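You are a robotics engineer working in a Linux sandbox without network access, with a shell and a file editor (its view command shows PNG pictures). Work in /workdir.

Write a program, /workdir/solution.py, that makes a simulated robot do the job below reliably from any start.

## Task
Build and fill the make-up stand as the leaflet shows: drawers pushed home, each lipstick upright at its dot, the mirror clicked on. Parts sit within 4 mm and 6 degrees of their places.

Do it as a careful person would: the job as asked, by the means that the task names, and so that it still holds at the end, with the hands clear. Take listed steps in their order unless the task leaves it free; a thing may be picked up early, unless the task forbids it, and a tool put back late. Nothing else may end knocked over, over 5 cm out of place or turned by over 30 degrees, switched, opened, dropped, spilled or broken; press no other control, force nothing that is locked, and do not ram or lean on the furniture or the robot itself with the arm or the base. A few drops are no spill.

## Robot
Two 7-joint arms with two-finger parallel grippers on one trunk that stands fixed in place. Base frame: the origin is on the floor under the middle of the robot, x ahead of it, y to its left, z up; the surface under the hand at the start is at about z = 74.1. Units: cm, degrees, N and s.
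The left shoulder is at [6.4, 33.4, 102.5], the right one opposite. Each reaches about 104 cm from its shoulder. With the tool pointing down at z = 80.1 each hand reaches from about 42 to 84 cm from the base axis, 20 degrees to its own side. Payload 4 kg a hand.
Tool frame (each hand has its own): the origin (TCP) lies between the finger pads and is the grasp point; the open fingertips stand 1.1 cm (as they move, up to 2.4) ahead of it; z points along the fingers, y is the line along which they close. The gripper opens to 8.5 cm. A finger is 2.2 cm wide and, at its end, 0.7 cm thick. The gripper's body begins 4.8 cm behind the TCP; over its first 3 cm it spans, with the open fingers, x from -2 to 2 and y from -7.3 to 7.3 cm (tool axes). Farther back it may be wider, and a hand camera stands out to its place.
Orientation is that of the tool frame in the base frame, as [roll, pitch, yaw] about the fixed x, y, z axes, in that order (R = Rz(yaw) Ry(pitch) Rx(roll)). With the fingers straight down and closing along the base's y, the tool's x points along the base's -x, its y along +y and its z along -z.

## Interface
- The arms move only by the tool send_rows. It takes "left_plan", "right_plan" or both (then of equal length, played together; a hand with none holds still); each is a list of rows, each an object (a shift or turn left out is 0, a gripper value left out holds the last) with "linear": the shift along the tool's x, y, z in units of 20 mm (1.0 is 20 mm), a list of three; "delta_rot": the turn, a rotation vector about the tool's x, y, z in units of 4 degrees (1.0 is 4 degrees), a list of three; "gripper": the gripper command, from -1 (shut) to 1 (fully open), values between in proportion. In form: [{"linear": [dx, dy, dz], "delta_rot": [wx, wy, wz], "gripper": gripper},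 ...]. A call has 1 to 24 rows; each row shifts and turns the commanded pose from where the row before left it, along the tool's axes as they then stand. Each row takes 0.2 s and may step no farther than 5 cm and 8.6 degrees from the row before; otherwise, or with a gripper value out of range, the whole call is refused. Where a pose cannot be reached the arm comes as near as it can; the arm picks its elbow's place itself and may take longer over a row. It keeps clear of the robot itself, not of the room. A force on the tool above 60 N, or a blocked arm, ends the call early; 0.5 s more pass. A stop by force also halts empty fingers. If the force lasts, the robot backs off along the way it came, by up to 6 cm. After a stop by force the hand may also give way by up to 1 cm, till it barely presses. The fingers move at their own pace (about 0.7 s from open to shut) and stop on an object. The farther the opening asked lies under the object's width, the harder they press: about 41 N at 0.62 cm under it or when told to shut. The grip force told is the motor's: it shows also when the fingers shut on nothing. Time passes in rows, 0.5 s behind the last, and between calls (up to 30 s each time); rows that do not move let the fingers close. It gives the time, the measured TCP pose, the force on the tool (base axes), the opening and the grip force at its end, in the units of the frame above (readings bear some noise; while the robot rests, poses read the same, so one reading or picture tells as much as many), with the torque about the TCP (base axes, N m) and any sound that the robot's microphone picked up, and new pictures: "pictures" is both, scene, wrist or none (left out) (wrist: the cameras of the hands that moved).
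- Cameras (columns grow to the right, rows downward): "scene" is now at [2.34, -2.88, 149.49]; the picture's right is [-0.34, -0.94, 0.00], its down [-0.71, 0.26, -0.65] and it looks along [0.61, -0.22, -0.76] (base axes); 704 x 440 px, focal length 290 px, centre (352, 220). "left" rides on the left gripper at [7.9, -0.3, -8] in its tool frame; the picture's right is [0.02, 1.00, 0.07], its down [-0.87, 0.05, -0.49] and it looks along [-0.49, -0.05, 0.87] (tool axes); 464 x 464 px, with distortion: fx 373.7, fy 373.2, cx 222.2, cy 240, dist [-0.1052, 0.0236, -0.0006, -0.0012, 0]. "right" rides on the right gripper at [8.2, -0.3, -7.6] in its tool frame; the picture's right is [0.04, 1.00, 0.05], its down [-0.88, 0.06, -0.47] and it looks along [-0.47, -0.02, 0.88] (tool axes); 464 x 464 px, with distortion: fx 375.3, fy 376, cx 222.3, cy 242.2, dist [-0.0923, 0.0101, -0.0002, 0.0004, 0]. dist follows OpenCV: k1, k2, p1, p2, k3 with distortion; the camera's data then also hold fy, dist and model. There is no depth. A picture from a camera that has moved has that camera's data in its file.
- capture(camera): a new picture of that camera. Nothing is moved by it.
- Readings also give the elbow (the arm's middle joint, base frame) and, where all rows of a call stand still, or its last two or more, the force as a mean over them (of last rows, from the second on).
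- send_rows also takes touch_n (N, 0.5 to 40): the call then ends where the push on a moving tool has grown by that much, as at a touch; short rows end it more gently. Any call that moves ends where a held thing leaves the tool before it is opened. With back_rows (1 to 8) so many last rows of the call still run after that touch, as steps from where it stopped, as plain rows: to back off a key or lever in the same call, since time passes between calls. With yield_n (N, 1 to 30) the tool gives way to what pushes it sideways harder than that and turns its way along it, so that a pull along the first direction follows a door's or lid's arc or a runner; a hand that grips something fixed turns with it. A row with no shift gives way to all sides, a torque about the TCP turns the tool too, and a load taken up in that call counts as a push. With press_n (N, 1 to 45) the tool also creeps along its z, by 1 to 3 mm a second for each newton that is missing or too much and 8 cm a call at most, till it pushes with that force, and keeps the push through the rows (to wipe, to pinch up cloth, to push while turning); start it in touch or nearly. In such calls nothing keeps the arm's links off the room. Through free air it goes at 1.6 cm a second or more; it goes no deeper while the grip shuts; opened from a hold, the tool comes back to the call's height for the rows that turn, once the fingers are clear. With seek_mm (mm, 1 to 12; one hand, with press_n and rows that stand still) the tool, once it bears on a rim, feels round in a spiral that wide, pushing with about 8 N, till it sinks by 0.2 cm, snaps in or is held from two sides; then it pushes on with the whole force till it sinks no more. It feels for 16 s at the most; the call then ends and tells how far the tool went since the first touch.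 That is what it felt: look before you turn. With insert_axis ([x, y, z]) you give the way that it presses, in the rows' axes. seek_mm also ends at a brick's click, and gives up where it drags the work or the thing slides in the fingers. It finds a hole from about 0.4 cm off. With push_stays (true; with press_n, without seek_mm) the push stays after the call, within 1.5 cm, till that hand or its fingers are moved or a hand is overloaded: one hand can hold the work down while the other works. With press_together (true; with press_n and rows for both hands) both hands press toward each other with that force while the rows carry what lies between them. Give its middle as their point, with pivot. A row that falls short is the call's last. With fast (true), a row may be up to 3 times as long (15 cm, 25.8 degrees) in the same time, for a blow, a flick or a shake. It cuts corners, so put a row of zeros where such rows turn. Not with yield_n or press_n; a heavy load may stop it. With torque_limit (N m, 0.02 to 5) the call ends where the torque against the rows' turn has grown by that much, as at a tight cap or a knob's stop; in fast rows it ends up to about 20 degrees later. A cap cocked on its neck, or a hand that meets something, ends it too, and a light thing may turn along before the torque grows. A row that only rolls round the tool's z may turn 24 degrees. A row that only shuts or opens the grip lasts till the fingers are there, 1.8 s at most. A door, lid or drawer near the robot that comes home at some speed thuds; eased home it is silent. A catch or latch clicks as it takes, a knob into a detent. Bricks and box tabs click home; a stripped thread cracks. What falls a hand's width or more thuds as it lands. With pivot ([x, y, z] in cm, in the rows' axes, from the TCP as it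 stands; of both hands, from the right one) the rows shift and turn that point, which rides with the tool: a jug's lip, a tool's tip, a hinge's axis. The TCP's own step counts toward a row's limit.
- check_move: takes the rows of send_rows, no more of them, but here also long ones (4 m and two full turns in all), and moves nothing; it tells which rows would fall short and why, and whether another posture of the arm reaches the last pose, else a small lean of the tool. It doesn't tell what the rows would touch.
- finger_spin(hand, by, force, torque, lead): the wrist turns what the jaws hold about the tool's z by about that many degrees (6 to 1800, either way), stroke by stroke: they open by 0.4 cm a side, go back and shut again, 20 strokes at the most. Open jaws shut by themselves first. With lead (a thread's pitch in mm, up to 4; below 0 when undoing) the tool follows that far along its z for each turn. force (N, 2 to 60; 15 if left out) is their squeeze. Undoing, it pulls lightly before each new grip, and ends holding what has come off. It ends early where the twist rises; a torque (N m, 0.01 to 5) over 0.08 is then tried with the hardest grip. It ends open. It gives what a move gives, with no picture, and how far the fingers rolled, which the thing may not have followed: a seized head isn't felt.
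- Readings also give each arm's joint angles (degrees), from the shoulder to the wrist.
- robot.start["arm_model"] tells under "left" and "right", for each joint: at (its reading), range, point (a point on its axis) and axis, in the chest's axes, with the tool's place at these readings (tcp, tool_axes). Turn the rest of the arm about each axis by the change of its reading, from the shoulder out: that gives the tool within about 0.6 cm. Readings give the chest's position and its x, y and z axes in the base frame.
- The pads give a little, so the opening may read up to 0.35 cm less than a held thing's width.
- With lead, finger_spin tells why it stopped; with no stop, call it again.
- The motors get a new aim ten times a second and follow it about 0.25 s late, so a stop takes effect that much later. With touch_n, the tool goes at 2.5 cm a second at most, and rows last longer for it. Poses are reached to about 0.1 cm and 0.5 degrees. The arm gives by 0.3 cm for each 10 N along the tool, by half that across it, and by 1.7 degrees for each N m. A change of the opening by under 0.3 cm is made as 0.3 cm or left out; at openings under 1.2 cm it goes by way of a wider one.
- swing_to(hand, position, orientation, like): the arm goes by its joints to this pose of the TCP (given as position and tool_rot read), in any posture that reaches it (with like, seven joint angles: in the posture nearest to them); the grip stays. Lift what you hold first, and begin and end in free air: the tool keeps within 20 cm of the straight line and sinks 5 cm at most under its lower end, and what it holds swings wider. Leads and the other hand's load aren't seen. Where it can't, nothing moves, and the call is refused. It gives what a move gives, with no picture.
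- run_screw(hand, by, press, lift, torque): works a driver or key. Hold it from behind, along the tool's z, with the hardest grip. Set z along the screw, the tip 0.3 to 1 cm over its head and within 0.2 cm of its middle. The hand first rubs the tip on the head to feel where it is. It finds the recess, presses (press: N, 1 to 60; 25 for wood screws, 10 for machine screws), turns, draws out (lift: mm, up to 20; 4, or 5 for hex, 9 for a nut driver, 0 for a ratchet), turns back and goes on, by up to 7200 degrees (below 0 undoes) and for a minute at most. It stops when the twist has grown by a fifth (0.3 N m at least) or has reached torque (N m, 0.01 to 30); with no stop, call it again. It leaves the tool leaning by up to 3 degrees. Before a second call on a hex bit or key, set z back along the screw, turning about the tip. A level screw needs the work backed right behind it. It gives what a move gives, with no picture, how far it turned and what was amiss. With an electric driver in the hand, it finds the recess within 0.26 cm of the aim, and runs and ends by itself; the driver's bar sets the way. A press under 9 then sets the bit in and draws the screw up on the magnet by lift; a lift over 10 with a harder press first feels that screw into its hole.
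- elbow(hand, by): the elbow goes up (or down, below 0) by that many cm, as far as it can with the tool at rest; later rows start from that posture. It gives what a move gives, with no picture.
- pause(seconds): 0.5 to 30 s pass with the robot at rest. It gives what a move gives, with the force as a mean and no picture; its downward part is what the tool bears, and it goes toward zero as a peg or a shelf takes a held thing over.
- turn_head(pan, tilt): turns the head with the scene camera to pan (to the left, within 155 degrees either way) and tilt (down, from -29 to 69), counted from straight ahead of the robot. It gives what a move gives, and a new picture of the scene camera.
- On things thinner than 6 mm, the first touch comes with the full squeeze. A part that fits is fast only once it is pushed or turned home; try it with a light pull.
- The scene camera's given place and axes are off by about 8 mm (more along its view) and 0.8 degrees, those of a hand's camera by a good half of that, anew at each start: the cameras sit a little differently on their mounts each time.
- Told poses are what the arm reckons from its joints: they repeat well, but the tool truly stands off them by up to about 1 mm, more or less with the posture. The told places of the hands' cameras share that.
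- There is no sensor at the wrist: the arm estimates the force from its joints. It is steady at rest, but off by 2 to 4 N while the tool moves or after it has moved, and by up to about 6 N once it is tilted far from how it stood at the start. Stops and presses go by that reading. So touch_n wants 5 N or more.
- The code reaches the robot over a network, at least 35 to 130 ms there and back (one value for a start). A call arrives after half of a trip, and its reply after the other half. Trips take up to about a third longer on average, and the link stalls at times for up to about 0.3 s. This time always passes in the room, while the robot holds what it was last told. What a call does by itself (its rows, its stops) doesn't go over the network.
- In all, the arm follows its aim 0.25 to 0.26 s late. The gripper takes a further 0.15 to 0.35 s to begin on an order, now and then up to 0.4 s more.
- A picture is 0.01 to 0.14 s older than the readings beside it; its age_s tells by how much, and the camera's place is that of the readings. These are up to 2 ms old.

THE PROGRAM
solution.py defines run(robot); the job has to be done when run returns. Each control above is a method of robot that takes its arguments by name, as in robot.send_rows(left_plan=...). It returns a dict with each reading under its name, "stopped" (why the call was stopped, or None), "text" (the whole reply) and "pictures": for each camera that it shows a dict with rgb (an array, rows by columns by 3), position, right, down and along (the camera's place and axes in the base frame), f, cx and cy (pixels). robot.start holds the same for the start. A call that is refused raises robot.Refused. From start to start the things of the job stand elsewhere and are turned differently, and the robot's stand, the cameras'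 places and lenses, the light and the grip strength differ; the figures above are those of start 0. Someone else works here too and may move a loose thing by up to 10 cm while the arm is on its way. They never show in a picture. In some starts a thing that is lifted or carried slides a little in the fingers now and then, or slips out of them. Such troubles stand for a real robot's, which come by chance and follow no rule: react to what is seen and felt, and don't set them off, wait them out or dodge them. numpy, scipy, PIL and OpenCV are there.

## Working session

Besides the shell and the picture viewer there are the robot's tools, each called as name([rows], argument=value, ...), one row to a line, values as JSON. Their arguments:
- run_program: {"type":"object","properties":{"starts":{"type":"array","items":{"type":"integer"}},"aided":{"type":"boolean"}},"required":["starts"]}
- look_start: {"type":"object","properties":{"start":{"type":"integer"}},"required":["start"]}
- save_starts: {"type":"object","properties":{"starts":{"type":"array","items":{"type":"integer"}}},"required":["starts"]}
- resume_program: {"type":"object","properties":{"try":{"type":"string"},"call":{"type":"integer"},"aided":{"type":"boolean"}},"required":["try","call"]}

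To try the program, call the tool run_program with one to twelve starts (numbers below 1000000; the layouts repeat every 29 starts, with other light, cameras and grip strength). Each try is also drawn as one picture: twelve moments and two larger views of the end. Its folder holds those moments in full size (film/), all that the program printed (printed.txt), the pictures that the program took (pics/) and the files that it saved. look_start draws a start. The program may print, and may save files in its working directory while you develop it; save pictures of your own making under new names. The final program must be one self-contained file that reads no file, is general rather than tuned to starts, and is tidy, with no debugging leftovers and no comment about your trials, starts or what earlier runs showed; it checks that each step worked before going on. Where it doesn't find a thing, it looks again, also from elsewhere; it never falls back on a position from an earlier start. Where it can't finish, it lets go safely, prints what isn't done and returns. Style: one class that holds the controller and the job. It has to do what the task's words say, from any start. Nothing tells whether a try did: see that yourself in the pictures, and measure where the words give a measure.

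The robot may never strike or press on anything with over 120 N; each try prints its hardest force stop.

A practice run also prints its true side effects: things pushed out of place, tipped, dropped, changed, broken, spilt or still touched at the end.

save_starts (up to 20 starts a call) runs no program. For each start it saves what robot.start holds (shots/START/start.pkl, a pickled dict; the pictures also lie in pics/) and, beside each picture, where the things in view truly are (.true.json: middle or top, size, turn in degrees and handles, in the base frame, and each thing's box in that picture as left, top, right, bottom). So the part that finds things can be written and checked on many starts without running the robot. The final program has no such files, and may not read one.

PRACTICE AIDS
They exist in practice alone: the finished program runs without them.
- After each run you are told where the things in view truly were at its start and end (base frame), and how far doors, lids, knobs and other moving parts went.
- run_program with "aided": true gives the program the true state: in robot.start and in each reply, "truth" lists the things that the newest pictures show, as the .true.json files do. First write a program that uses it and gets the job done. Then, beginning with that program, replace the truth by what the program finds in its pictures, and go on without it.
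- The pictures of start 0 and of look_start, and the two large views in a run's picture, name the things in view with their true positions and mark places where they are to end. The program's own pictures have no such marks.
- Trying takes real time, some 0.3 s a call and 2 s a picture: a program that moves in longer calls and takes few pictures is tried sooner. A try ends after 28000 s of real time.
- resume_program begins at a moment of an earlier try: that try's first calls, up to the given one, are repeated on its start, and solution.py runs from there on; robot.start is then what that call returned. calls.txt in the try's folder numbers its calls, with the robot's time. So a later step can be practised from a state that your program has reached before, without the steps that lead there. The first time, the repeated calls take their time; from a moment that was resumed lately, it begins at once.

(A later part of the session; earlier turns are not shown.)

```bash
cd /workdir && (python dry.py > /tmp/dry.out 2>&1 &) ; cat src/a_geo.py src/b_shape.py
```

```text
"""Builds and fills the make-up stand. Lengths are in cm, angles in degrees, poses are 4 x 4 matrices."""
import contextlib
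import functools
import heapq
import itertools
from types import SimpleNamespace as Record

import cv2
import numpy as np
from scipy.optimize import linear_sum_assignment
from scipy.spatial import ConvexHull, KDTree
from scipy.spatial.transform import Rotation

# ---------------------------------------------------------------- poses

X, Y, Z = np.eye(3)
norm = np.linalg.norm


def pose(place=(0, 0, 0), axes=np.eye(3)):
    result = np.eye(4)
    result[:3, :3], result[:3, 3] = axes, place
    return result


def shift(x=0., y=0., z=0.):
    return pose((x, y, z))


def turn(axis, angle=1.):
    return pose(axes=cv2.Rodrigues(np.radians(angle) * np.asarray(axis, float))[0])


def inverse(frame):
    return pose(-frame[:3, 3] @ frame[:3, :3], frame[:3, :3].T)


def apply(frame, points):
    return np.asarray(points) @ frame[:3, :3].T + frame[:3, 3]


def rotation_vector(frame):
    return Rotation.from_matrix(frame[:3, :3]).as_rotvec(degrees=True)


def nudged(frame, step):
    """The frame shifted by step[:3] and turned by step[3:6], in its own axes."""
    return frame @ pose(step[:3]) @ turn(step[3:6])


def difference(start, end):
    """The step for which nudged(start, step) is end."""
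    between = inverse(start) @ end
    return np.r_[between[:3, 3], rotation_vector(between)]


def apart(first, second):
    """Distance and angle between two poses."""
    step = difference(first, second)
    return norm(step[:3]), norm(step[3:])


def levelled(frame, z):
    return shift(frame[0, 3], frame[1, 3], z) @ turn(Z, heading(frame[:, 0]))


def unit(vectors):
    return vectors / np.maximum(norm(vectors, axis=-1, keepdims=True), 1e-9)


def wrapped(angle, period=360.):
    return (angle + period / 2) % period - period / 2


def heading(vector):
    return np.degrees(np.arctan2(vector[1], vector[0]))


def angle_between(first, second):
    return np.degrees(np.arctan2(norm(np.cross(first, second)), np.dot(first, second)))


def aligning(start, end):
    """The smallest turn that takes one direction into another."""
    return turn(unit(np.cross(start, end)), angle_between(start, end))


# ---------------------------------------------------------------- arms

SIDES = {'left': 1, 'right': -1}
OTHER = {'left': 'right', 'right': 'left'}
UPPER_ARM, FOREARM, WRIST_TO_TCP = 42.08, 31.44, 30.95
FINGERS_DOWN = turn(X, 180)


def shoulder(hand):
    return np.array([6., 33. * SIDES[hand], 102.5])


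def wrists(tools):
    return np.asarray(tools)[..., :3, :] @ [0, 0, -WRIST_TO_TCP, 1]


def arm_links(hand, tools, swivel=0.):
    """Upper arm, forearm and elbow axis for an array of tool poses, with the elbow swivelled from straight up."""
    reach = wrists(tools) - shoulder(hand)
    length = np.clip(norm(reach, axis=1, keepdims=True), 15, UPPER_ARM + FOREARM - 1e-3)
    ahead = unit(reach)
    across = unit(np.cross(Z, ahead))
    up = np.cos(np.radians(swivel)) * np.cross(ahead, across) + np.sin(np.radians(swivel)) * across
    along = (UPPER_ARM ** 2 - FOREARM ** 2 + length ** 2) / (2 * length)
    upper = along * ahead + np.sqrt(UPPER_ARM ** 2 - along ** 2) * up
    return upper, length * ahead - upper, np.cross(up, ahead)


def posture(hand, tools, swivel=0.):
    """Joint angles for an array of tool poses."""
    tools = np.asarray(tools)
    *links, hinge = arm_links(hand, tools, swivel)
    upper, lower = (np.stack([np.cross(hinge, link), hinge, link], axis=2) for link in map(unit, links))
    wrist = lower.transpose(0, 2, 1) @ tools[:, :3, :3] * [-1, -1, 1]

    def ball_joint(m):
        return [np.arctan2(m[:, 1, 2], m[:, 0, 2]), np.arccos(np.clip(m[:, 2, 2], -1, 1)),
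                np.arctan2(m[:, 2, 1], -m[:, 2, 0])]

    bend = np.arccos(np.clip((upper[:, :, 2] * lower[:, :, 2]).sum(1), -1, 1))
    side = SIDES[hand]
    return np.degrees(ball_joint(upper) + [bend] + ball_joint(wrist)).T * [-side, 1, side, 1, side, 1, side]


def tool_in_posture(hand, joints):
    side = SIDES[hand]
    q = joints * [-side, 1, side, 1, side, 1, side]
    elbow = pose(shoulder(hand)) @ turn(Z, q[0]) @ turn(Y, q[1]) @ turn(Z, q[2]) @ shift(z=UPPER_ARM) @ turn(Y, q[3])
    return elbow @ shift(z=FOREARM) @ turn(Z, q[4]) @ turn(Y, q[5]) @ turn(Z, q[6] + 180) @ shift(z=WRIST_TO_TCP)


def arm_balls(hand, tools):
    """Balls (x, y, z, radius) that enclose an arm at each of the tool poses."""
    tools = np.asarray(tools)
    upper, lower, _ = arm_links(hand, tools)
    balls = [((tools @ [x, 0, z, 1])[:, :3], radius)
             for x, z, radius in ((0, -1, 5.5), (0, -7, 7.5), (8, -9.5, 3), (1.5, -15, 7.5), (0, -23, 5.5))]
    balls += [(shoulder(hand) + upper + share * lower, 6) for share in (.25, .5, .75, 1)]
    balls += [(shoulder(hand) + share * upper, 7) for share in (.5, .75, 1)]
    return np.vstack([np.c_[centres, np.full(len(tools), radius)] for centres, radius in balls])


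def ball_gap(first, second):
    return (norm(first[:, None, :3] - second[:, :3], axis=2) - first[:, None, 3] - second[:, 3]).min()


def drawn_in(hand, tool):
    """The tool pose, shifted level toward the shoulder where the arm would be overstretched."""
    reach = wrists(tool) - shoulder(hand)
    excess = norm(reach[:2]) - np.sqrt(max(70.5 ** 2 - reach[2] ** 2, 0))
    return pose(-max(excess, 0) * unit(reach * [1, 1, 0])) @ tool


def ease(hand, tools):
    """Degrees to spare at each tool pose, to the joints' ends, a straight wrist and an upright upper arm; the elbow may stray."""
    q = np.array([posture(hand, tools, swivel) for swivel in (0, -25, 25)]).transpose(2, 0, 1)
    ends = np.minimum(112 - q[5], 166 - abs(q[6])) - [[0], [5], [5]]
    wrist = np.minimum(2 * (q[5] - 8), 170 - abs(q[4]))
    upper_arm = 12 + 2 * q[1, 0] * np.sign(100 - abs(q[0, 0]))
    return np.min([q[3, 0] - 22, 138 - q[3, 0], ends.max(0), wrist.min(0), upper_arm], axis=0)


def rows_through(poses, **more):
    return [{'linear': (step[:3] / 2).tolist(), 'delta_rot': (step[3:] / 4).tolist(), **more}
            for step in map(difference, poses, poses[1:])]


def straight(stops, step=4.5):
    """Poses in small steps along straight lines through the stops."""
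    path = []
    for first, second in zip(stops, stops[1:]):
        change = difference(first, second)
        count = int(np.ceil(max(norm(change[:3]), norm(change[3:]) / 1.8) / step - 1e-3))
        path += [nudged(first, change * (i + 1) / count) for i in range(count)]
    return path


def swept(hand, start, end):
    """Poses in small steps as the joints turn evenly from one posture to another, which keeps them within their limits.
    The wrist stays well bent while the forearm rolls, so that it doesn't flip."""
    def tool_at(share):
        return tool_in_posture(hand, start + share * (end - start) + np.sin(np.pi * share) * bend)

    bend = np.eye(7)[5] * max(55 - (start[5] + end[5]) / 2, 0) * min(abs(end[4] - start[4]) / 90, 1)
    shares = np.linspace(0, 1, 25)
    tools = list(map(tool_at, shares))
    rows = np.cumsum([0] + [max(distance / 4.4, angle / 7.9) for distance, angle in map(apart, tools, tools[1:])])
    return list(map(tool_at, np.interp(np.linspace(0, rows[-1], int(rows[-1]) + 2)[1:], rows, shares)))


def route(hand, joints, way_out, way_in):
    """Poses straight through the stops of the way out, across by the joints, and straight through those of the way in."""
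    def postures(tools):
        usual = posture(hand, tools)
        return usual if joints[5] > 0 else wrapped(usual * [1, 1, 1, 1, 1, -1, 1] + 180 * rolls)

    path, rolls = straight(way_out), np.array([0, 0, 0, 0, 1, 0, 1])
    start = np.unwrap(np.vstack([joints * rolls, postures(way_out[:1] + path)]), period=360, axis=0)[-1]
    end = np.unwrap(postures(way_in[::-1]), period=360, axis=0)[-1]
    return path + swept(hand, start, end) + straight(way_in)


# ---------------------------------------------------------------- shapes
# A shape is made of solids (boxes and rods), which block the hand and the view, and of the edges that a camera sees.

EDGE_STEP, SKIN_STEP = .35, .6


def spaced(low, high, step):
    return np.linspace(low, high, int((high - low) / step + .87) + 1)


def line(start, end, faces=((0, 0, 0), (0, 0, 0)), step=EDGE_STEP):
    """A straight edge; faces holds the normals of the faces that meet there, times their widths."""
    start, end = np.array(start, float), np.array(end, float)
    count = int(norm(end - start) / step + .37) or 1
    return [('edge', np.r_[start + t * (end - start), unit(end - start), faces[0], faces[1], 0])
            for t in (np.arange(count) + .7) / (count + .4)]


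def ring(centre, radius, axes=(X, Y)):
    count = int(10 + 9 * radius + .37)
    angles = np.arange(count) * 2 * np.pi / count
    return [('edge', np.r_[centre + radius * (c * axes[0] + s * axes[1]), c * axes[1] - s * axes[0], np.zeros(7)])
            for c, s in zip(np.cos(angles), np.sin(angles))]


def rim(x, y, z, half_x, half_y):
    corners = [(x + a * half_x, y + b * half_y, z) for a, b in ((-1, -1), (1, -1), (1, 1), (-1, 1), (-1, -1))]
    return sum((line(*pair) for pair in zip(corners, corners[1:])), [])


def flanks(x, y, heights, radii):
    """The outline of a round upright body, which lies wherever the camera's rays graze it."""
    return [('edge', np.r_[x, y, z, Z, np.zeros(6), side * radius])
            for z, radius in np.broadcast(heights, radii) for side in (-1, 1)]


def box(xs, ys, zs, colour, edged=True):
    """A box between limits; a single number means plus and minus that much."""
    limits = np.array([(-span, span) if np.isscalar(span) else sorted(span) for span in (xs, ys, zs)], float)
    centre, half = limits.mean(1), np.ptp(limits, axis=1) / 2
    items = [('solid', pose(centre), half, False, colour)]
    for axis, a, b in itertools.product(range(3) if edged else (), (-1, 1), (-1, 1)):
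        along, first, second = np.roll(np.eye(3), -axis, 0) * [[1], [a], [b]]
        middle = centre + (first + second) * half
        items += line(middle - along * half, middle + along * half,
                      (first * 2 * abs(second @ half), second * 2 * abs(first @ half)))
    return items


def rod(x, y, zs, radius, colour, edged=True):
    items = [('solid', shift(x, y, np.mean(zs)), np.array([radius, radius, np.ptp(zs) / 2]), True, colour)]
    return items + (flanks(x, y, spaced(zs[0] + .25, zs[1] - .25, EDGE_STEP), radius) if edged else [])


def skin_of(half, is_round):
    """Points on a solid's surface, each with its normal."""
    rows = []
    if is_round:
        for radius in spaced(0, half[0], SKIN_STEP):
            for angle in spaced(0, 2 * np.pi, SKIN_STEP / max(radius, .1))[1:]:
                out = np.array([np.cos(angle), np.sin(angle), 0])
                if radius < half[0]:
                    rows += [np.r_[radius * out + side * half[2] * Z, side * Z] for side in (-1, 1)]
                else:
                    rows += [np.r_[radius * out + z * Z, out] for z in spaced(-half[2], half[2], SKIN_STEP)]
        return np.array(rows)
    grid = np.stack(np.meshgrid(*[spaced(-h, h, min(SKIN_STEP, h)) for h in half]), -1).reshape(-1, 3)
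    outside = abs(grid) > half - 1e-6
    grid, outside = grid[outside.any(1)], outside[outside.any(1)]
    return np.c_[grid, np.eye(3)[(outside / half).argmax(1)] * np.sign(grid)]


def shape(items, skin=True):
    frames, halves, rounds, colours = map(np.array, zip(*[item[1:] for item in items if item[0] == 'solid']))
    edges = np.array([item[1] for item in items if item[0] == 'edge']).reshape(-1, 13)
    result = Record(frames=frames, halves=halves, rounds=rounds, points=edges[:, :3], tangents=edges[:, 3:6],
                    faces=edges[:, 6:12].reshape(-1, 2, 3), radii=edges[:, 12])
    octagon = np.array([(np.cos(angle), np.sin(angle), z) for angle in np.arange(8) * np.pi / 4 for z in (-1, 1)])
    result.corners = np.array([apply(frame, half * (octagon if is_round else octagon.round()))
                               for frame, half, is_round in zip(frames, halves, rounds)])
    result.low, result.high = result.corners.min((0, 1)), result.corners.max((0, 1))
    result.centre, result.radius = (result.low + result.high) / 2, norm(result.high - result.low) / 2
    if skin:
        skins = [skin_of(*solid) for solid in zip(result.halves, rounds)]
        points = np.vstack([apply(frame, rows[:, :3]) for frame, rows in zip(frames, skins)])
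        normals = np.vstack([rows[:, 3:] @ frame[:3, :3].T for frame, rows in zip(frames, skins)])
        bare = distance_to(result, points + .05 * normals) > .02
        result.skin, result.normals = points[bare], normals[bare]
        result.colours = np.repeat(colours, [len(rows) for rows in skins])[bare]
    return result


def rescale(body, factor):
    body.radius *= factor
    for lengths in (body.frames[:, :3, 3], body.halves, body.points, body.radii, body.low, body.high, body.centre,
                    body.corners, body.skin):
        lengths *= factor


def in_solids(body, points):
    return (points[None] - body.frames[:, None, :3, 3]) @ body.frames[:, :3, :3]


def distance_to(body, points):
    """Signed distance from points in a shape's frame to its solids."""
    local = in_solids(body, points)
    over = abs(local) - body.halves[:, None]
    rods = body.rounds
    over[rods, :, 0] = np.hypot(local[rods, :, 0], local[rods, :, 1]) - body.halves[rods, None, 0]
    over[rods, :, 1] = -99
    a, b, c = over.transpose(2, 0, 1)
    outside = np.sqrt(np.maximum(a, 0) ** 2 + np.maximum(b, 0) ** 2 + np.maximum(c, 0) ** 2)
    return (outside + np.minimum(np.maximum(np.maximum(a, b), c), 0)).min(0)


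def hidden_by(body, eye, points, grow):
    """Which points a shape hides from an eye, all in the shape's frame."""
    start = in_solids(body, eye[None])
    ray = in_solids(body, points) - start + 1e-9
    half = body.halves[:, None] + grow
    first, second = (-half - start) / ray, (half - start) / ray
    enter, leave = np.minimum(first, second), np.maximum(first, second)
    rods = body.rounds
    a, b = (ray[rods, :, :2] ** 2).sum(2), (ray[rods, :, :2] * start[rods, :, :2]).sum(2)
    root = np.sqrt(np.maximum(b * b - a * ((start[rods, :, :2] ** 2).sum(2) - half[rods, :, 0] ** 2), 0))
    enter[rods, :, :2], leave[rods, :, :2] = ((-b - root) / a)[..., None], ((-b + root) / a)[..., None]
    return (np.maximum(enter.max(2), 3 / norm(points - eye, axis=1)) < np.minimum(leave.min(2), 1)).any(0)


def gap_to(body, frame, points, enough):
    """The distance from a placed shape to the nearest of the points, counted up to what is enough."""
    local = (points - frame[:3, 3]) @ frame[:3, :3]
    for axis in range(3):
        local = local[abs(local[:, axis] - body.centre[axis]) < body.high[axis] - body.centre[axis] + enough]
    return distance_to(body, local).min(initial=enough)


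def plan_gaps(frames, points, area):
    """The distances, seen from above, from a rectangle at each of the frames to each of the points."""
    frames = np.asarray(frames)
    local = (points - frames[:, None, :2, 3]) @ frames[:, :2, :2]
    return np.hypot(*(np.maximum(abs(local[..., i] - (low + high) / 2) - (high - low) / 2, 0) for i, (low, high) in enumerate(area)))


def excluding(items, others):
    return [item for item in items if all(item is not other for other in others)]


def thing(name, body, frame=None, hand=None):
    """A shape at a pose; the pose is in the tool frame while a hand carries it."""
    return Record(name=name, shape=body, pose=frame, hand=hand, sunk=0., stays=False, place=None)
```

```bash
cd /workdir && cat src/c_parts.py src/h_hold.py src/i_plan.py
```

```text
# ---------------------------------------------------------------- the parts
# Each part's frame lies at the middle of its foot, as the part sits in the stand: x along the stand, y to its rear.
# The sizes are nominal; the kit's true scale is measured in the pictures.

SLOTS = (-11.8, 0., 11.8)
HOLES = (-9., -5.4, -1.8, 1.8, 5.4, 9.)
CUPS = {'powder brush': (-10., 10.), 'shadow brush': (-5.6, 5.6)}
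BAYS = (-5.9, 5.9)
FOOTPRINT = np.array([(-13.2, 13.2), (-7.5, 7.5)])
FORECOURT = np.array([(-11.3, 11.3), (-21.6, -7.5)])  # where the drawers are led in
ROUND = 24  # the number of ways round in which a round part is tried
DEEP_GRIP = 2.7  # how low an upright is held to slide the base by it
SHADES = ('ruby', 'rose', 'coral', 'plum', 'cocoa', 'onyx')
SLOT_Y, GROOVE_Y, DRAWER_Y, HOLE_Y, DOT_Y, CUP_Y = .1, 6.55, .2, .1, -1.68, 5.2
BASE_TOP, TAB, STOREY, DECK_TOP, HOLE_FLOOR, HOLDER_TOP, CUP_TOP, POST_TOP, PIN = 1.4, .8, 5.8, .9, 1.3, 2.9, 3.7, 7., 1.25


def base_items():
    items = box(13.2, 7.5, (.22, BASE_TOP), 'wood') + box(12.4, 6.7, (0, .22), '', False)
    return items + rim(0, GROOVE_Y, BASE_TOP, 12.05, .335) + sum((rim(x, SLOT_Y, BASE_TOP, .44, 2.55) for x in SLOTS), [])


def upright_items():
    items = [item for item in box(.4, 6, (TAB, TAB + STOREY), 'wood') if item[0] == 'solid' or abs(item[1][1]) > 2.5]
    return items + [item for item in box(.38, 2.48, (.05, 7.3), 'wood')
                    if item[0] == 'solid' or not TAB < item[1][2] < TAB + STOREY]


def deck_items():
    items = box(13.2, (-6.6, 7.4), (0, DECK_TOP), 'wood') + box(10.8, (-2.4, 1.8), (DECK_TOP, HOLDER_TOP), 'white')
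    items += box(1.18, (CUP_Y - 1.18, CUP_Y + 1.18), (DECK_TOP, CUP_TOP), 'brass') + rim(0, CUP_Y, CUP_TOP, .64, .64)
    for x in SLOTS[::2]:
        items += rim(x, 0, DECK_TOP, .44, 2.55)
    for x in HOLES:
        items += ring((x, HOLE_Y, HOLDER_TOP), 1.) + ring((x, DOT_Y, HOLDER_TOP), .47)
    for x in sum(CUPS.values(), ()):
        items += rod(x, CUP_Y, (DECK_TOP, CUP_TOP), .9, 'brass')
    return items


def drawer_items():
    items = [item for item in box(5.35, 6, (0, 5.45), 'pink') if item[0] == 'edge'] + rim(0, 0, 5.45, 4.96, 5.61)
    for side in (-1, 1):
        items += box((4.96 * side, 5.35 * side), 6, (0, 5.45), 'pink', False)
        items += box(5.35, (5.61 * side, 6 * side), (0, 5.45), 'pink', False)
    return items + box(5.35, 6, (0, .4), 'pink', False) + box(.75, (-7.95, -6), (2.05, 4.1), 'brass')


def lipstick_items(shade):
    items = rod(0, 0, (0, 2.55), .94, 'brass') + rod(0, 0, (2.55, 7.1), .94, shade)
    return items + ring(.05 * Z, .92) + ring(2.55 * Z, .94) + ring(7.08 * Z, .92)


def brush_items(handle, head, heights, radii):
    items = rod(0, 0, (0, 7.5), .6, handle) + rod(0, 0, (7.5, 9.5), .6, 'brass') + ring(.05 * Z, .58) + ring(7.5 * Z, .6)
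    for low, high, radius in zip(heights, heights[1:], radii):
        items += rod(0, 0, (low, high), radius, head, False)
    return items


def mirror_items():
    disc = shift(z=5.65) @ turn(X, 90)
    items = [('solid', disc, np.array([4, 4, .42]), True, 'brass'), ('solid', disc, np.array([3.7, 3.7, .6]), True, '')]
    for radius, y in ((4, -.42), (4, .42), (3.7, -.6), (3.7, .6)):
        items += ring((0, y, 5.65), radius, (X, Z))
    return items + rod(0, 0, (0, 1.7), .86, 'brass') + ring(.05 * Z, .84)


def leaflet_items():
    """The board, with the wooden patches of its two boldest drawings."""
    patches = ((6.1, 18.4), (1.7, 3.5)), ((6.1, 18.4), (5.4, 7.7)), ((-5, -1), (2.4, 4))
    return box(20.9, (0, .2), (0, 29.7), '') + sum((box(xs, (-.06, 0), zs, 'wood', False) for xs, zs in patches), [])


def grips(width, closing, xs, ys, zs, cost=0., leans=range(-60, 61, 10), reach=1.):
    """Ways to hold a part: the fingers close along an axis, lean about it and reach so far past one of the points."""
    return [Record(width=width, closing=closing, point=np.array(point, float), lean=lean, flip=flip, reach=reach,
                   cost=cost + .6 * norm(np.abs(point) - np.abs([xs[0], ys[0], zs[0]])),
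                   axes=aligning(Y, closing) @ turn(Y, lean) @ FINGERS_DOWN @ turn(Z, flip))
            for point in itertools.product(xs, ys, zs) for flip in (0, 180) for lean in leans]


def low_grips(width, closing, xs, ys, zs, height, downs=(-90, 90)):
    """Grips for a fallen part, whose points lie at that height above the table; at the leans in downs the tool points down."""
    return [grip for down in downs for tilt in (0, -15, 15, -30, 30) for slope in [np.radians(abs(tilt))]
            for grip in grips(width, closing, xs, ys, zs, 8 + .15 * abs(tilt) / height, [down + tilt],
                              (.95 * height - .14 - 1.1 * np.sin(slope)) / np.cos(slope))]


def tipped(axis, *angles):
    return [turn(axis, angle) for angle in angles]


PUSHES = grips(0, X, [0], [-13], [3.5], leans=range(-30, 61, 15)) + grips(0, Y, [0], [-13], [3], 2, range(-45, 46, 15))


def all_kinds():
    """Each kind of thing: how many ways round it looks the same, its grips, the depth of its seat, the ways in which it
    may fall, and how high it stands at first and how deep in its holder."""
    def kind(items, symmetry, holds=(), depth=0., falls=tipped(X, 25, 50, 72, 90, 108), stance=pose(), sunk=0.):
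        return Record(shape=shape(items), symmetry=symmetry, stance=stance, sunk=sunk, depth=depth, falls=falls,
                      turns=np.array([turn(Z, 360 * i / symmetry) for i in range(symmetry)]),
                      grips=[grip for grip in holds if symmetry == 1 or grip.closing[2] or not grip.flip])

    raised, cup, leaning = shift(z=.38), CUP_TOP - DECK_TOP, (0, 18, 36, 54, 72, 90)
    upright = (grips(.8, X, [0], [0, -2, 2, -4.6, 4.6], [5.2, 6.2]) + grips(.8, X, [0], [0], [6.95], 4)
               + grips(.8, X, [0], [0], [DEEP_GRIP], 8) + grips(.8, X, [0], [0], [7.7], 30)
               + low_grips(STOREY, Z, [0], [-4.2, 4.2], [TAB + STOREY / 2], .4))
    panel = grips(.6, Y, [-2.5, 2.5, -5, 5, -8, 8], [0], [4.4, 5.5]) + low_grips(6.47, Z, [0, -4, 4, -8, 8], [0], [3.27], .3, [0])
    deck = (grips(4.2, Y, [0, -2.8, 2.8, -7, 7], [-.3], [2.3]) + grips(4.2, Y, [0, -2.8, 2.8, -7, 7], [-.3], [2.7], 4)
            + grips(2.36, X, [0], [CUP_Y], [2.7, 3.1], 1, range(-65, 66, 5)))
    drawer = (grips(.39, Y, [-2.4, 2.4], [-5.8], [4]) + grips(.39, Y, [0], [5.8], [4], 3)
              + grips(.39, X, [-5.15, 5.15], [-3.5], [4], 9) + grips(1.5, X, [0], [-7.4, -7.9], [3.1], 6, range(-30, 211, 15))
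              + grips(2.05, Z, [0], [-7.4], [3.08], 9, range(-90, 91, 30)))
    brush = grips(1.2, Y, [0], [0], [7, 6, 8, 4.5]) + low_grips(1.2, Y, [0], [0], [7, 3.5], .6)
    post = grips(1.2, Y, [0], [0], [5.4]) + low_grips(1.2, Y, [0], [0], [5.4, 2], .6)
    mirror = grips(1.2, Y, [0], [0], [6.7]) + low_grips(1.72, X, [0], [0], [.2], .86)
    lipstick = grips(1.88, Y, [0], [0], [5.3]) + low_grips(1.88, Y, [0], [0], [5.3, 1.8], .94)
    return {
        'base': kind(base_items(), 1, falls=()),
        'upright': kind(upright_items(), 2, upright, TAB, tipped(Y, *leaning), raised, 1.2),
        'back panel': kind(box(12, .3, (.03, 6.5), 'white'), 2, panel, TAB, tipped(X, *leaning), raised),
        'deck': kind(deck_items(), 1, deck, TAB, ()),
        'drawer': kind(drawer_items(), 1, drawer, falls=tipped(X, -90, -15, 15, 180) + tipped(Y, -90, -15, 15, 90)),
        'powder brush': kind(brush_items('ebony', 'sable', (9.5, 10.6, 12.8, 13.4), (.9, 1.3, .9)),
                             ROUND, brush, cup, stance=raised, sunk=2.3),
        'shadow brush': kind(brush_items('teal', 'cream', (9.5, 11.1, 11.8), (.55, .35)), ROUND, brush, cup, stance=raised, sunk=2.3),
        'post': kind(box(.6, .6, (0, POST_TOP), 'brass') + rod(0, 0, (POST_TOP, POST_TOP + PIN), .29, 'brass'),
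                     4, post, cup, stance=raised, sunk=2.3),
        'mirror': kind(mirror_items(), 2, mirror, PIN, tipped(X, 20, 45, 70, 90, 105), shift(z=.9)),
        'leaflet': kind(leaflet_items(), 1, falls=(), stance=turn(X, -30)),
        **{shade + ' lipstick': kind(lipstick_items(shade), ROUND, lipstick, HOLDER_TOP - HOLE_FLOOR) for shade in SHADES}}


def resting(body, turned):
    """The pose in which a shape, so turned, lies on the floor of its frame."""
    corners = apply(turned, body.corners)
    return shift(*-apply(turned, body.centre)[:2], -corners[..., 2].min()) @ turned


def seat_of(place):
    return place.host.part.pose @ place.seat


def fingertip(opening):
    """How far the fingertips stand ahead of the TCP."""
    return np.sqrt(5.749 ** 2 - (opening / 2 - .57) ** 2) - 3.3


@functools.lru_cache(maxsize=None)
def hand_shape(opening, skin=False):
    gap, tip = opening / 2, fingertip(opening)
    boxes = [(2, 6.3 + gap / 4, (-9.8, -4.75)), ((-5.4, -3), 1.5, (-12.3, -8.2)),
             ((6.4, 9.9), 1.7, (-11.6, -7.6)), ((3, 8), 1.7, (-14, -10.5)), ((3.8, 7.6), 4.7, (-17, -14))]
    items = rod(0, 0, (-14, -8.5), 3.9, '', False) + rod(0, 0, (-36, -14), 4.9, '', False)
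    for side in (-1, 1):
        def span(inner, outer):
            return side * inner, side * min(outer, 7.4)

        boxes += [(1.1, span(gap, gap + .7), (tip - 3.75, tip)), (.8, span(gap + .1, gap + 1.25), (tip - 4.2, tip - .65)),
                  (1.35, span(gap + .1, gap + 3), (tip - 5.8, tip - 4.2)),
                  (1.95, span(gap + .1, gap + 1.4), (tip - 5.8, tip - 4.4)),
                  (1.95, span(.7 * gap + .2, gap + 4.4), (-4.75, tip - 5.6))]
        for x, y in ((1.103, .156), (1.103, .664), (-1.088, .005)):
            items += line((x, side * (gap + y), tip - 3.4), (x, side * (gap + y), tip - .5), step=.2)
        items += line((-.7, side * gap, tip + .01), (.7, side * gap, tip + .01), step=.15)
        for x, z in ((1.06, tip - .272), (1.1, tip - 3.732)):
            items += line((x, side * (gap + .18), z), (x, side * (gap + .6), z), step=.05)
    return shape(items + sum((box(*limits, '', False) for limits in boxes), []), skin)

    # ------------------------------------------------------------ measuring

    def measure(self, views, items, spreads, riders=()):
        """Fits things to close views, as the first view's arm reckons, and returns the support of each.
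        The riders are fixed to the last thing, and help to place it if it is the base."""
        carrier = items[-1]
        seats = [inverse(carrier.pose) @ rider.pose for rider in riders]

        def edges_of(item):
            for rider, seat in zip(riders, seats):
                rider.pose = carrier.pose @ seat
            helpers = sightings(views, riders if item is self.base else (), self.things)
            return sightings(views, [item], self.things) + [riding(seen, item) for seen in helpers]

        free = [(item, self.spread(item, spread), item.pose) for item, spread in zip(items, spreads)]
        for item, spread, _ in free:
            search(edges_of(item), item, spread, lambda seen: leverage(seen, placed(seen.subject, seen.view)))
        errors = [(view.error, ARM_ERROR, pose()) for view in views[1:]]
        for tolerances in ((3, 2, 1.5), (1.2, 1, .8, .8)):
            adjust(sum(map(edges_of, items), []), free + errors, tolerances)
        shares = [support(edges_of(item))[0] for item in items]
        log('measure', *[w for (i, _, p), s in zip(free, shares) for w in (i.name, s, difference(p, i.pose))], *[difference(pose(), v.error.pose) for v in views[1:]])  #D
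        log_fit(self, items[0].name.split()[0], views, items)  #D
        return shares

    def best_guess(self, views, item, guesses, spread):
        """Puts a thing at the guess that the views bear out best; the first has the benefit of the doubt."""
        trials, others = [], excluding(self.things, [item])
        for guess in guesses:
            item.pose = guess
            if not trials or not self.overlaps(item, others):
                result = fit(item, views, self.spread(item, spread), others)
                trials.append((result.support * result.amount / (result.amount + 8) + .04 * (not trials), item.pose))
        item.pose = max(trials, key=lambda trial: trial[0])[1]

    def landmark(self):
        """The part by which the whole stand is placed: the deck once it is on, else the base."""
        return [part for part in self.stand if part.name in ('base', 'deck')][-1]

    def measure_at_stand(self, views, items, spreads, doubt=1):
        """Measures things together with the stand, and returns the support of each."""
        landmark, before = self.landmark(), [part.pose for part in self.stand + items]
        riders, spread = excluding(self.stand, items + [landmark]), [.2 * doubt, .2 * doubt, .05, .1, .1, .8 * doubt]
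        *shares, share = self.measure(views, items + [landmark], spreads + [spread], riders)
        if share < SURE - .05:
            for part, frame in zip(self.stand + items, before):
                part.pose = frame
            raise RuntimeError('the stand is not where it was')
        return shares

    def shift_stand(self, change):
        for part in self.stand:
            part.pose = change @ part.pose

    def both_views(self, hand, part, up_to=(99, 99, 99)):
        """A picture of a part, up to these limits, by the hand that works on it, and one from the side by the other hand."""
        tool = self.tool(hand)
        points = apply(self.where(part), spread_out(part.shape.skin[(part.shape.skin < up_to).all(1)], 60))
        own_ray = unit(points.mean(0) - (tool @ self.mounts[hand].told)[:3, 3])
        across = (self.where(part) if part.name == 'drawer' else tool)[:3, 1]

        def dislike(rays):
            return 14 * (1 - abs(rays @ across)) + 20 * (rays @ own_ray) ** 2

        views = [self.picture(hand)] + self.look_at(points, 20 + part.shape.radius, dislike, [OTHER[hand]])
        if not self.held(hand) and support(sightings(views, [part], self.things))[1] < 4 * part.shape.radius:
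            log('SECOND LOOK', support(sightings(views, [part], self.things))[1])  #D
            views += self.look_at(points, 20 + part.shape.radius, lambda rays: 0, [hand])
        return views

    # ------------------------------------------------------------ planning grips

    def size_grips(self):
        """Gives each grip its tool pose in the part's frame, and keeps those in which only the pads touch the part."""
        for kind in self.kinds.values():
            sized = []
            for grip in kind.grips:
                width = grip.width * self.scale
                frame = pose(grip.point * self.scale) @ grip.axes @ shift(z=grip.reach - fingertip(width))
                points = apply(inverse(frame), kind.shape.skin)
                beyond = (abs(points[:, 1]) > width / 2 + .06) | (points[:, 2] < -4.2)
                if gap_to(hand_shape(round(width, 1)), pose(), points[beyond], 1) > .25:
                    sized.append(Record(**{**vars(grip), 'width': width, 'frame': frame}))
            kind.grips = sized
        for grip in PUSHES:
            frame = pose(grip.point * self.scale) @ grip.axes @ shift(z=1 - fingertip(0))
            for _ in range(6):
                frame = shift(y=gap_to(hand_shape(0.), frame, self.kinds['drawer'].shape.skin, 9)) @ frame
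            self.pushes.append(Record(frame=frame, cost=grip.cost + .002 * grip.lean ** 2))

    def hold_costs(self, hand, tools):
        tilts = np.degrees(np.arccos(np.clip(-tools[:, 2, 2], -1, 1)))
        near = (tilts < 72) & (norm(wrists(tools) - shoulder(hand), axis=1) < UPPER_ARM + FOREARM)
        costs = np.full(len(tools), np.inf)
        if near.any():
            costs[near] = self.strain(hand, tools[near]) + .002 * tilts[near] ** 2
        return costs

    def holds(self, part, hand, places, grip):
        """The ways for a hand to reach a part with one grip at any of the places, the cheapest first."""
        turns = self.kinds[part.name].turns
        poses = (np.array(places)[:, None] @ turns).reshape(-1, 4, 4)
        costs = self.hold_costs(hand, poses @ grip.frame) + grip.cost / 2
        return [Record(hand=hand, grip=grip, pose=poses[i], place=i // len(turns), turned=turns[i % len(turns)], cost=costs[i])
                for i in np.argsort(costs) if costs[i] < np.inf]

    def fit_hand(self, part, frame, grip, points, rises=(0, 2.5, 5)):
        """What it costs to have the hand on a part at a pose, and the opening to come and go with."""
        tool = frame @ grip.frame
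        shut = self.clearance(hand_shape(round(grip.width, 1)), [shift(z=rise) @ tool for rise in rises], points, 1.5)
        best = -1., None
        for play in (1.2, .7, .35, .17) if shut > .08 else ():
            opening = round(min(grip.width + 2 * play, WIDE_OPEN), 1)
            body, way_in = hand_shape(opening), [tool @ shift(z=-back) for back in (0, 1.5, 3.5, STAND_OFF)]
            around = self.clearance(body, way_in, points, 1.5)
            own = self.clearance(body, way_in, apply(frame, part.shape.skin), play)
            best = max(best, (min(around, shut, 1.3 * own), opening))
            if around > play:
                break
        return (2.5 / best[0] - 1.6 if best[0] > .08 else np.inf), best[1]

    def best_hold(self, part, holds, points, limit=np.inf, extra=lambda hold: 0.):
        """The cheapest of the holds for which there is room, if it costs less than the limit."""
        best = None
        for hold in holds:
            if hold.cost >= limit:
                break
            hold.cost += extra(hold)
            if hold.cost < limit:
                squeeze, hold.opening = self.fit_hand(part, hold.pose, hold.grip, points)
                hold.cost += squeeze
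            if hold.cost < limit:
                best, limit = hold, hold.cost
        return best

    def plan_carry(self, part, places, extra=lambda hold: 0., limit=np.inf):
        """The best way for one hand to take a part to one of the places, or None; extra adds to the cost of the last hold."""
        points, best = self.obstacles([part]), None
        pairs = [(self.holds(part, hand, [part.pose], grip), self.holds(part, hand, places, grip))
                 for hand in SIDES for grip in self.kinds[part.name].grips]
        for takes, puts in sorted(filter(all, pairs), key=lambda pair: pair[0][0].cost + pair[1][0].cost):
            take = self.best_hold(part, takes, points, limit - puts[0].cost)
            put = take and self.best_hold(part, puts, points, limit - take.cost, extra)
            if put:
                limit = take.cost + put.cost
                best = Record(part=part, take=take, put=put, meeting=None, cost=limit, failures=0)
        log_plan(best, part)  #D
        return best

    def plan_handover(self, part, places, extra=lambda hold: 0., limit=np.inf):
        """The best way to take a part with one hand and put it in one of the places with the other, or None."""
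        kind, points, best = self.kinds[part.name], self.obstacles([part]), None
        takes, puts = ([hold for hand in SIDES for grip in kind.grips
                        for hold in [self.best_hold(part, self.holds(part, hand, poses, grip), points, limit - HANDOVER, more)]
                        if hold] for poses, more in (([part.pose], lambda hold: 0.), (places, extra)))
        pairs = [(take, put) for take in takes for put in puts if take.hand != put.hand]
        for take, put in sorted(pairs, key=lambda pair: pair[0].cost + pair[1].cost):
            cost = take.cost + put.cost + HANDOVER
            for turned in kind.turns[::max(kind.symmetry // 4, 1)] if cost + 6 < limit else ():
                meeting = self.plan_meeting(part, take, put, turned, points)
                if meeting and cost + meeting.cost < limit:
                    limit = cost + meeting.cost
                    best = Record(part=part, take=take, put=put, meeting=meeting, cost=limit, failures=0)
        log_plan(best, part)  #D
        return best

    def plan_meeting(self, part, take, put, turned, points):
        """Where in the air two hands can both hold a part, as the hold of the second; None if they are in each other's way."""
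        frames = {take.hand: take.grip.frame, put.hand: turned @ put.grip.frame}
        left, right = (apply(frames[hand], [(0, 0, 1), (0, 0, -6), (0, 0, -16)]) for hand in SIDES)
        if (norm(left - right, axis=1) < [2.4, 5.5, 11.5]).any():
            return None
        giver = np.vstack([apply(frames[take.hand], hand_shape(round(take.grip.width + play, 1), True).skin) for play in (0, 1.2)])
        opening = round(min(put.grip.width + 1.4, WIDE_OPEN), 1)
        gap = min(gap_to(hand_shape(opening), frames[put.hand] @ shift(z=-back), giver, 2.5) for back in (0, 3, STAND_OFF))
        if gap < .8:
            return None
        level = aligning(left[2] - right[2], Y)
        ahead = apply(level, (left + right)[0] - (left + right)[2])
        level = turn(Y, heading([-ahead[2], ahead[0]])) @ level @ pose(-(left + right)[0] / 2)
        choices = np.array(list(itertools.product((56, 48, 64), (0, -14, 14), (20, 28, 36), (0, -25, 25), (0, -25, -50), (0, -30, 30))))
        poses = np.array([shift(x, y, self.height + z) @ turn(Z, yaw) @ turn(Y, pitch) @ turn(X, roll)
                          for x, y, z, roll, pitch, yaw in choices]) @ level
        costs = sum(self.strain(hand, poses @ frames[hand], 12) for hand in SIDES) + abs(choices - choices[0]) @ [0, .1, .3, .03, .03, .03]
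        for index in np.argsort(costs)[:np.isfinite(costs).sum()]:
            bodies = [(part.shape, poses[index])] + [(hand_shape(WIDE_OPEN), poses[index] @ frames[hand]) for hand in SIDES]
            if all(self.clearance(body, [frame], points, 4) > 3.9 for body, frame in bodies):
                return Record(hand=put.hand, grip=put.grip, offered=poses[index], turned=turned, opening=opening,
                              cost=costs[index] / 2 + 8 / gap - 3.2)
        return None
```

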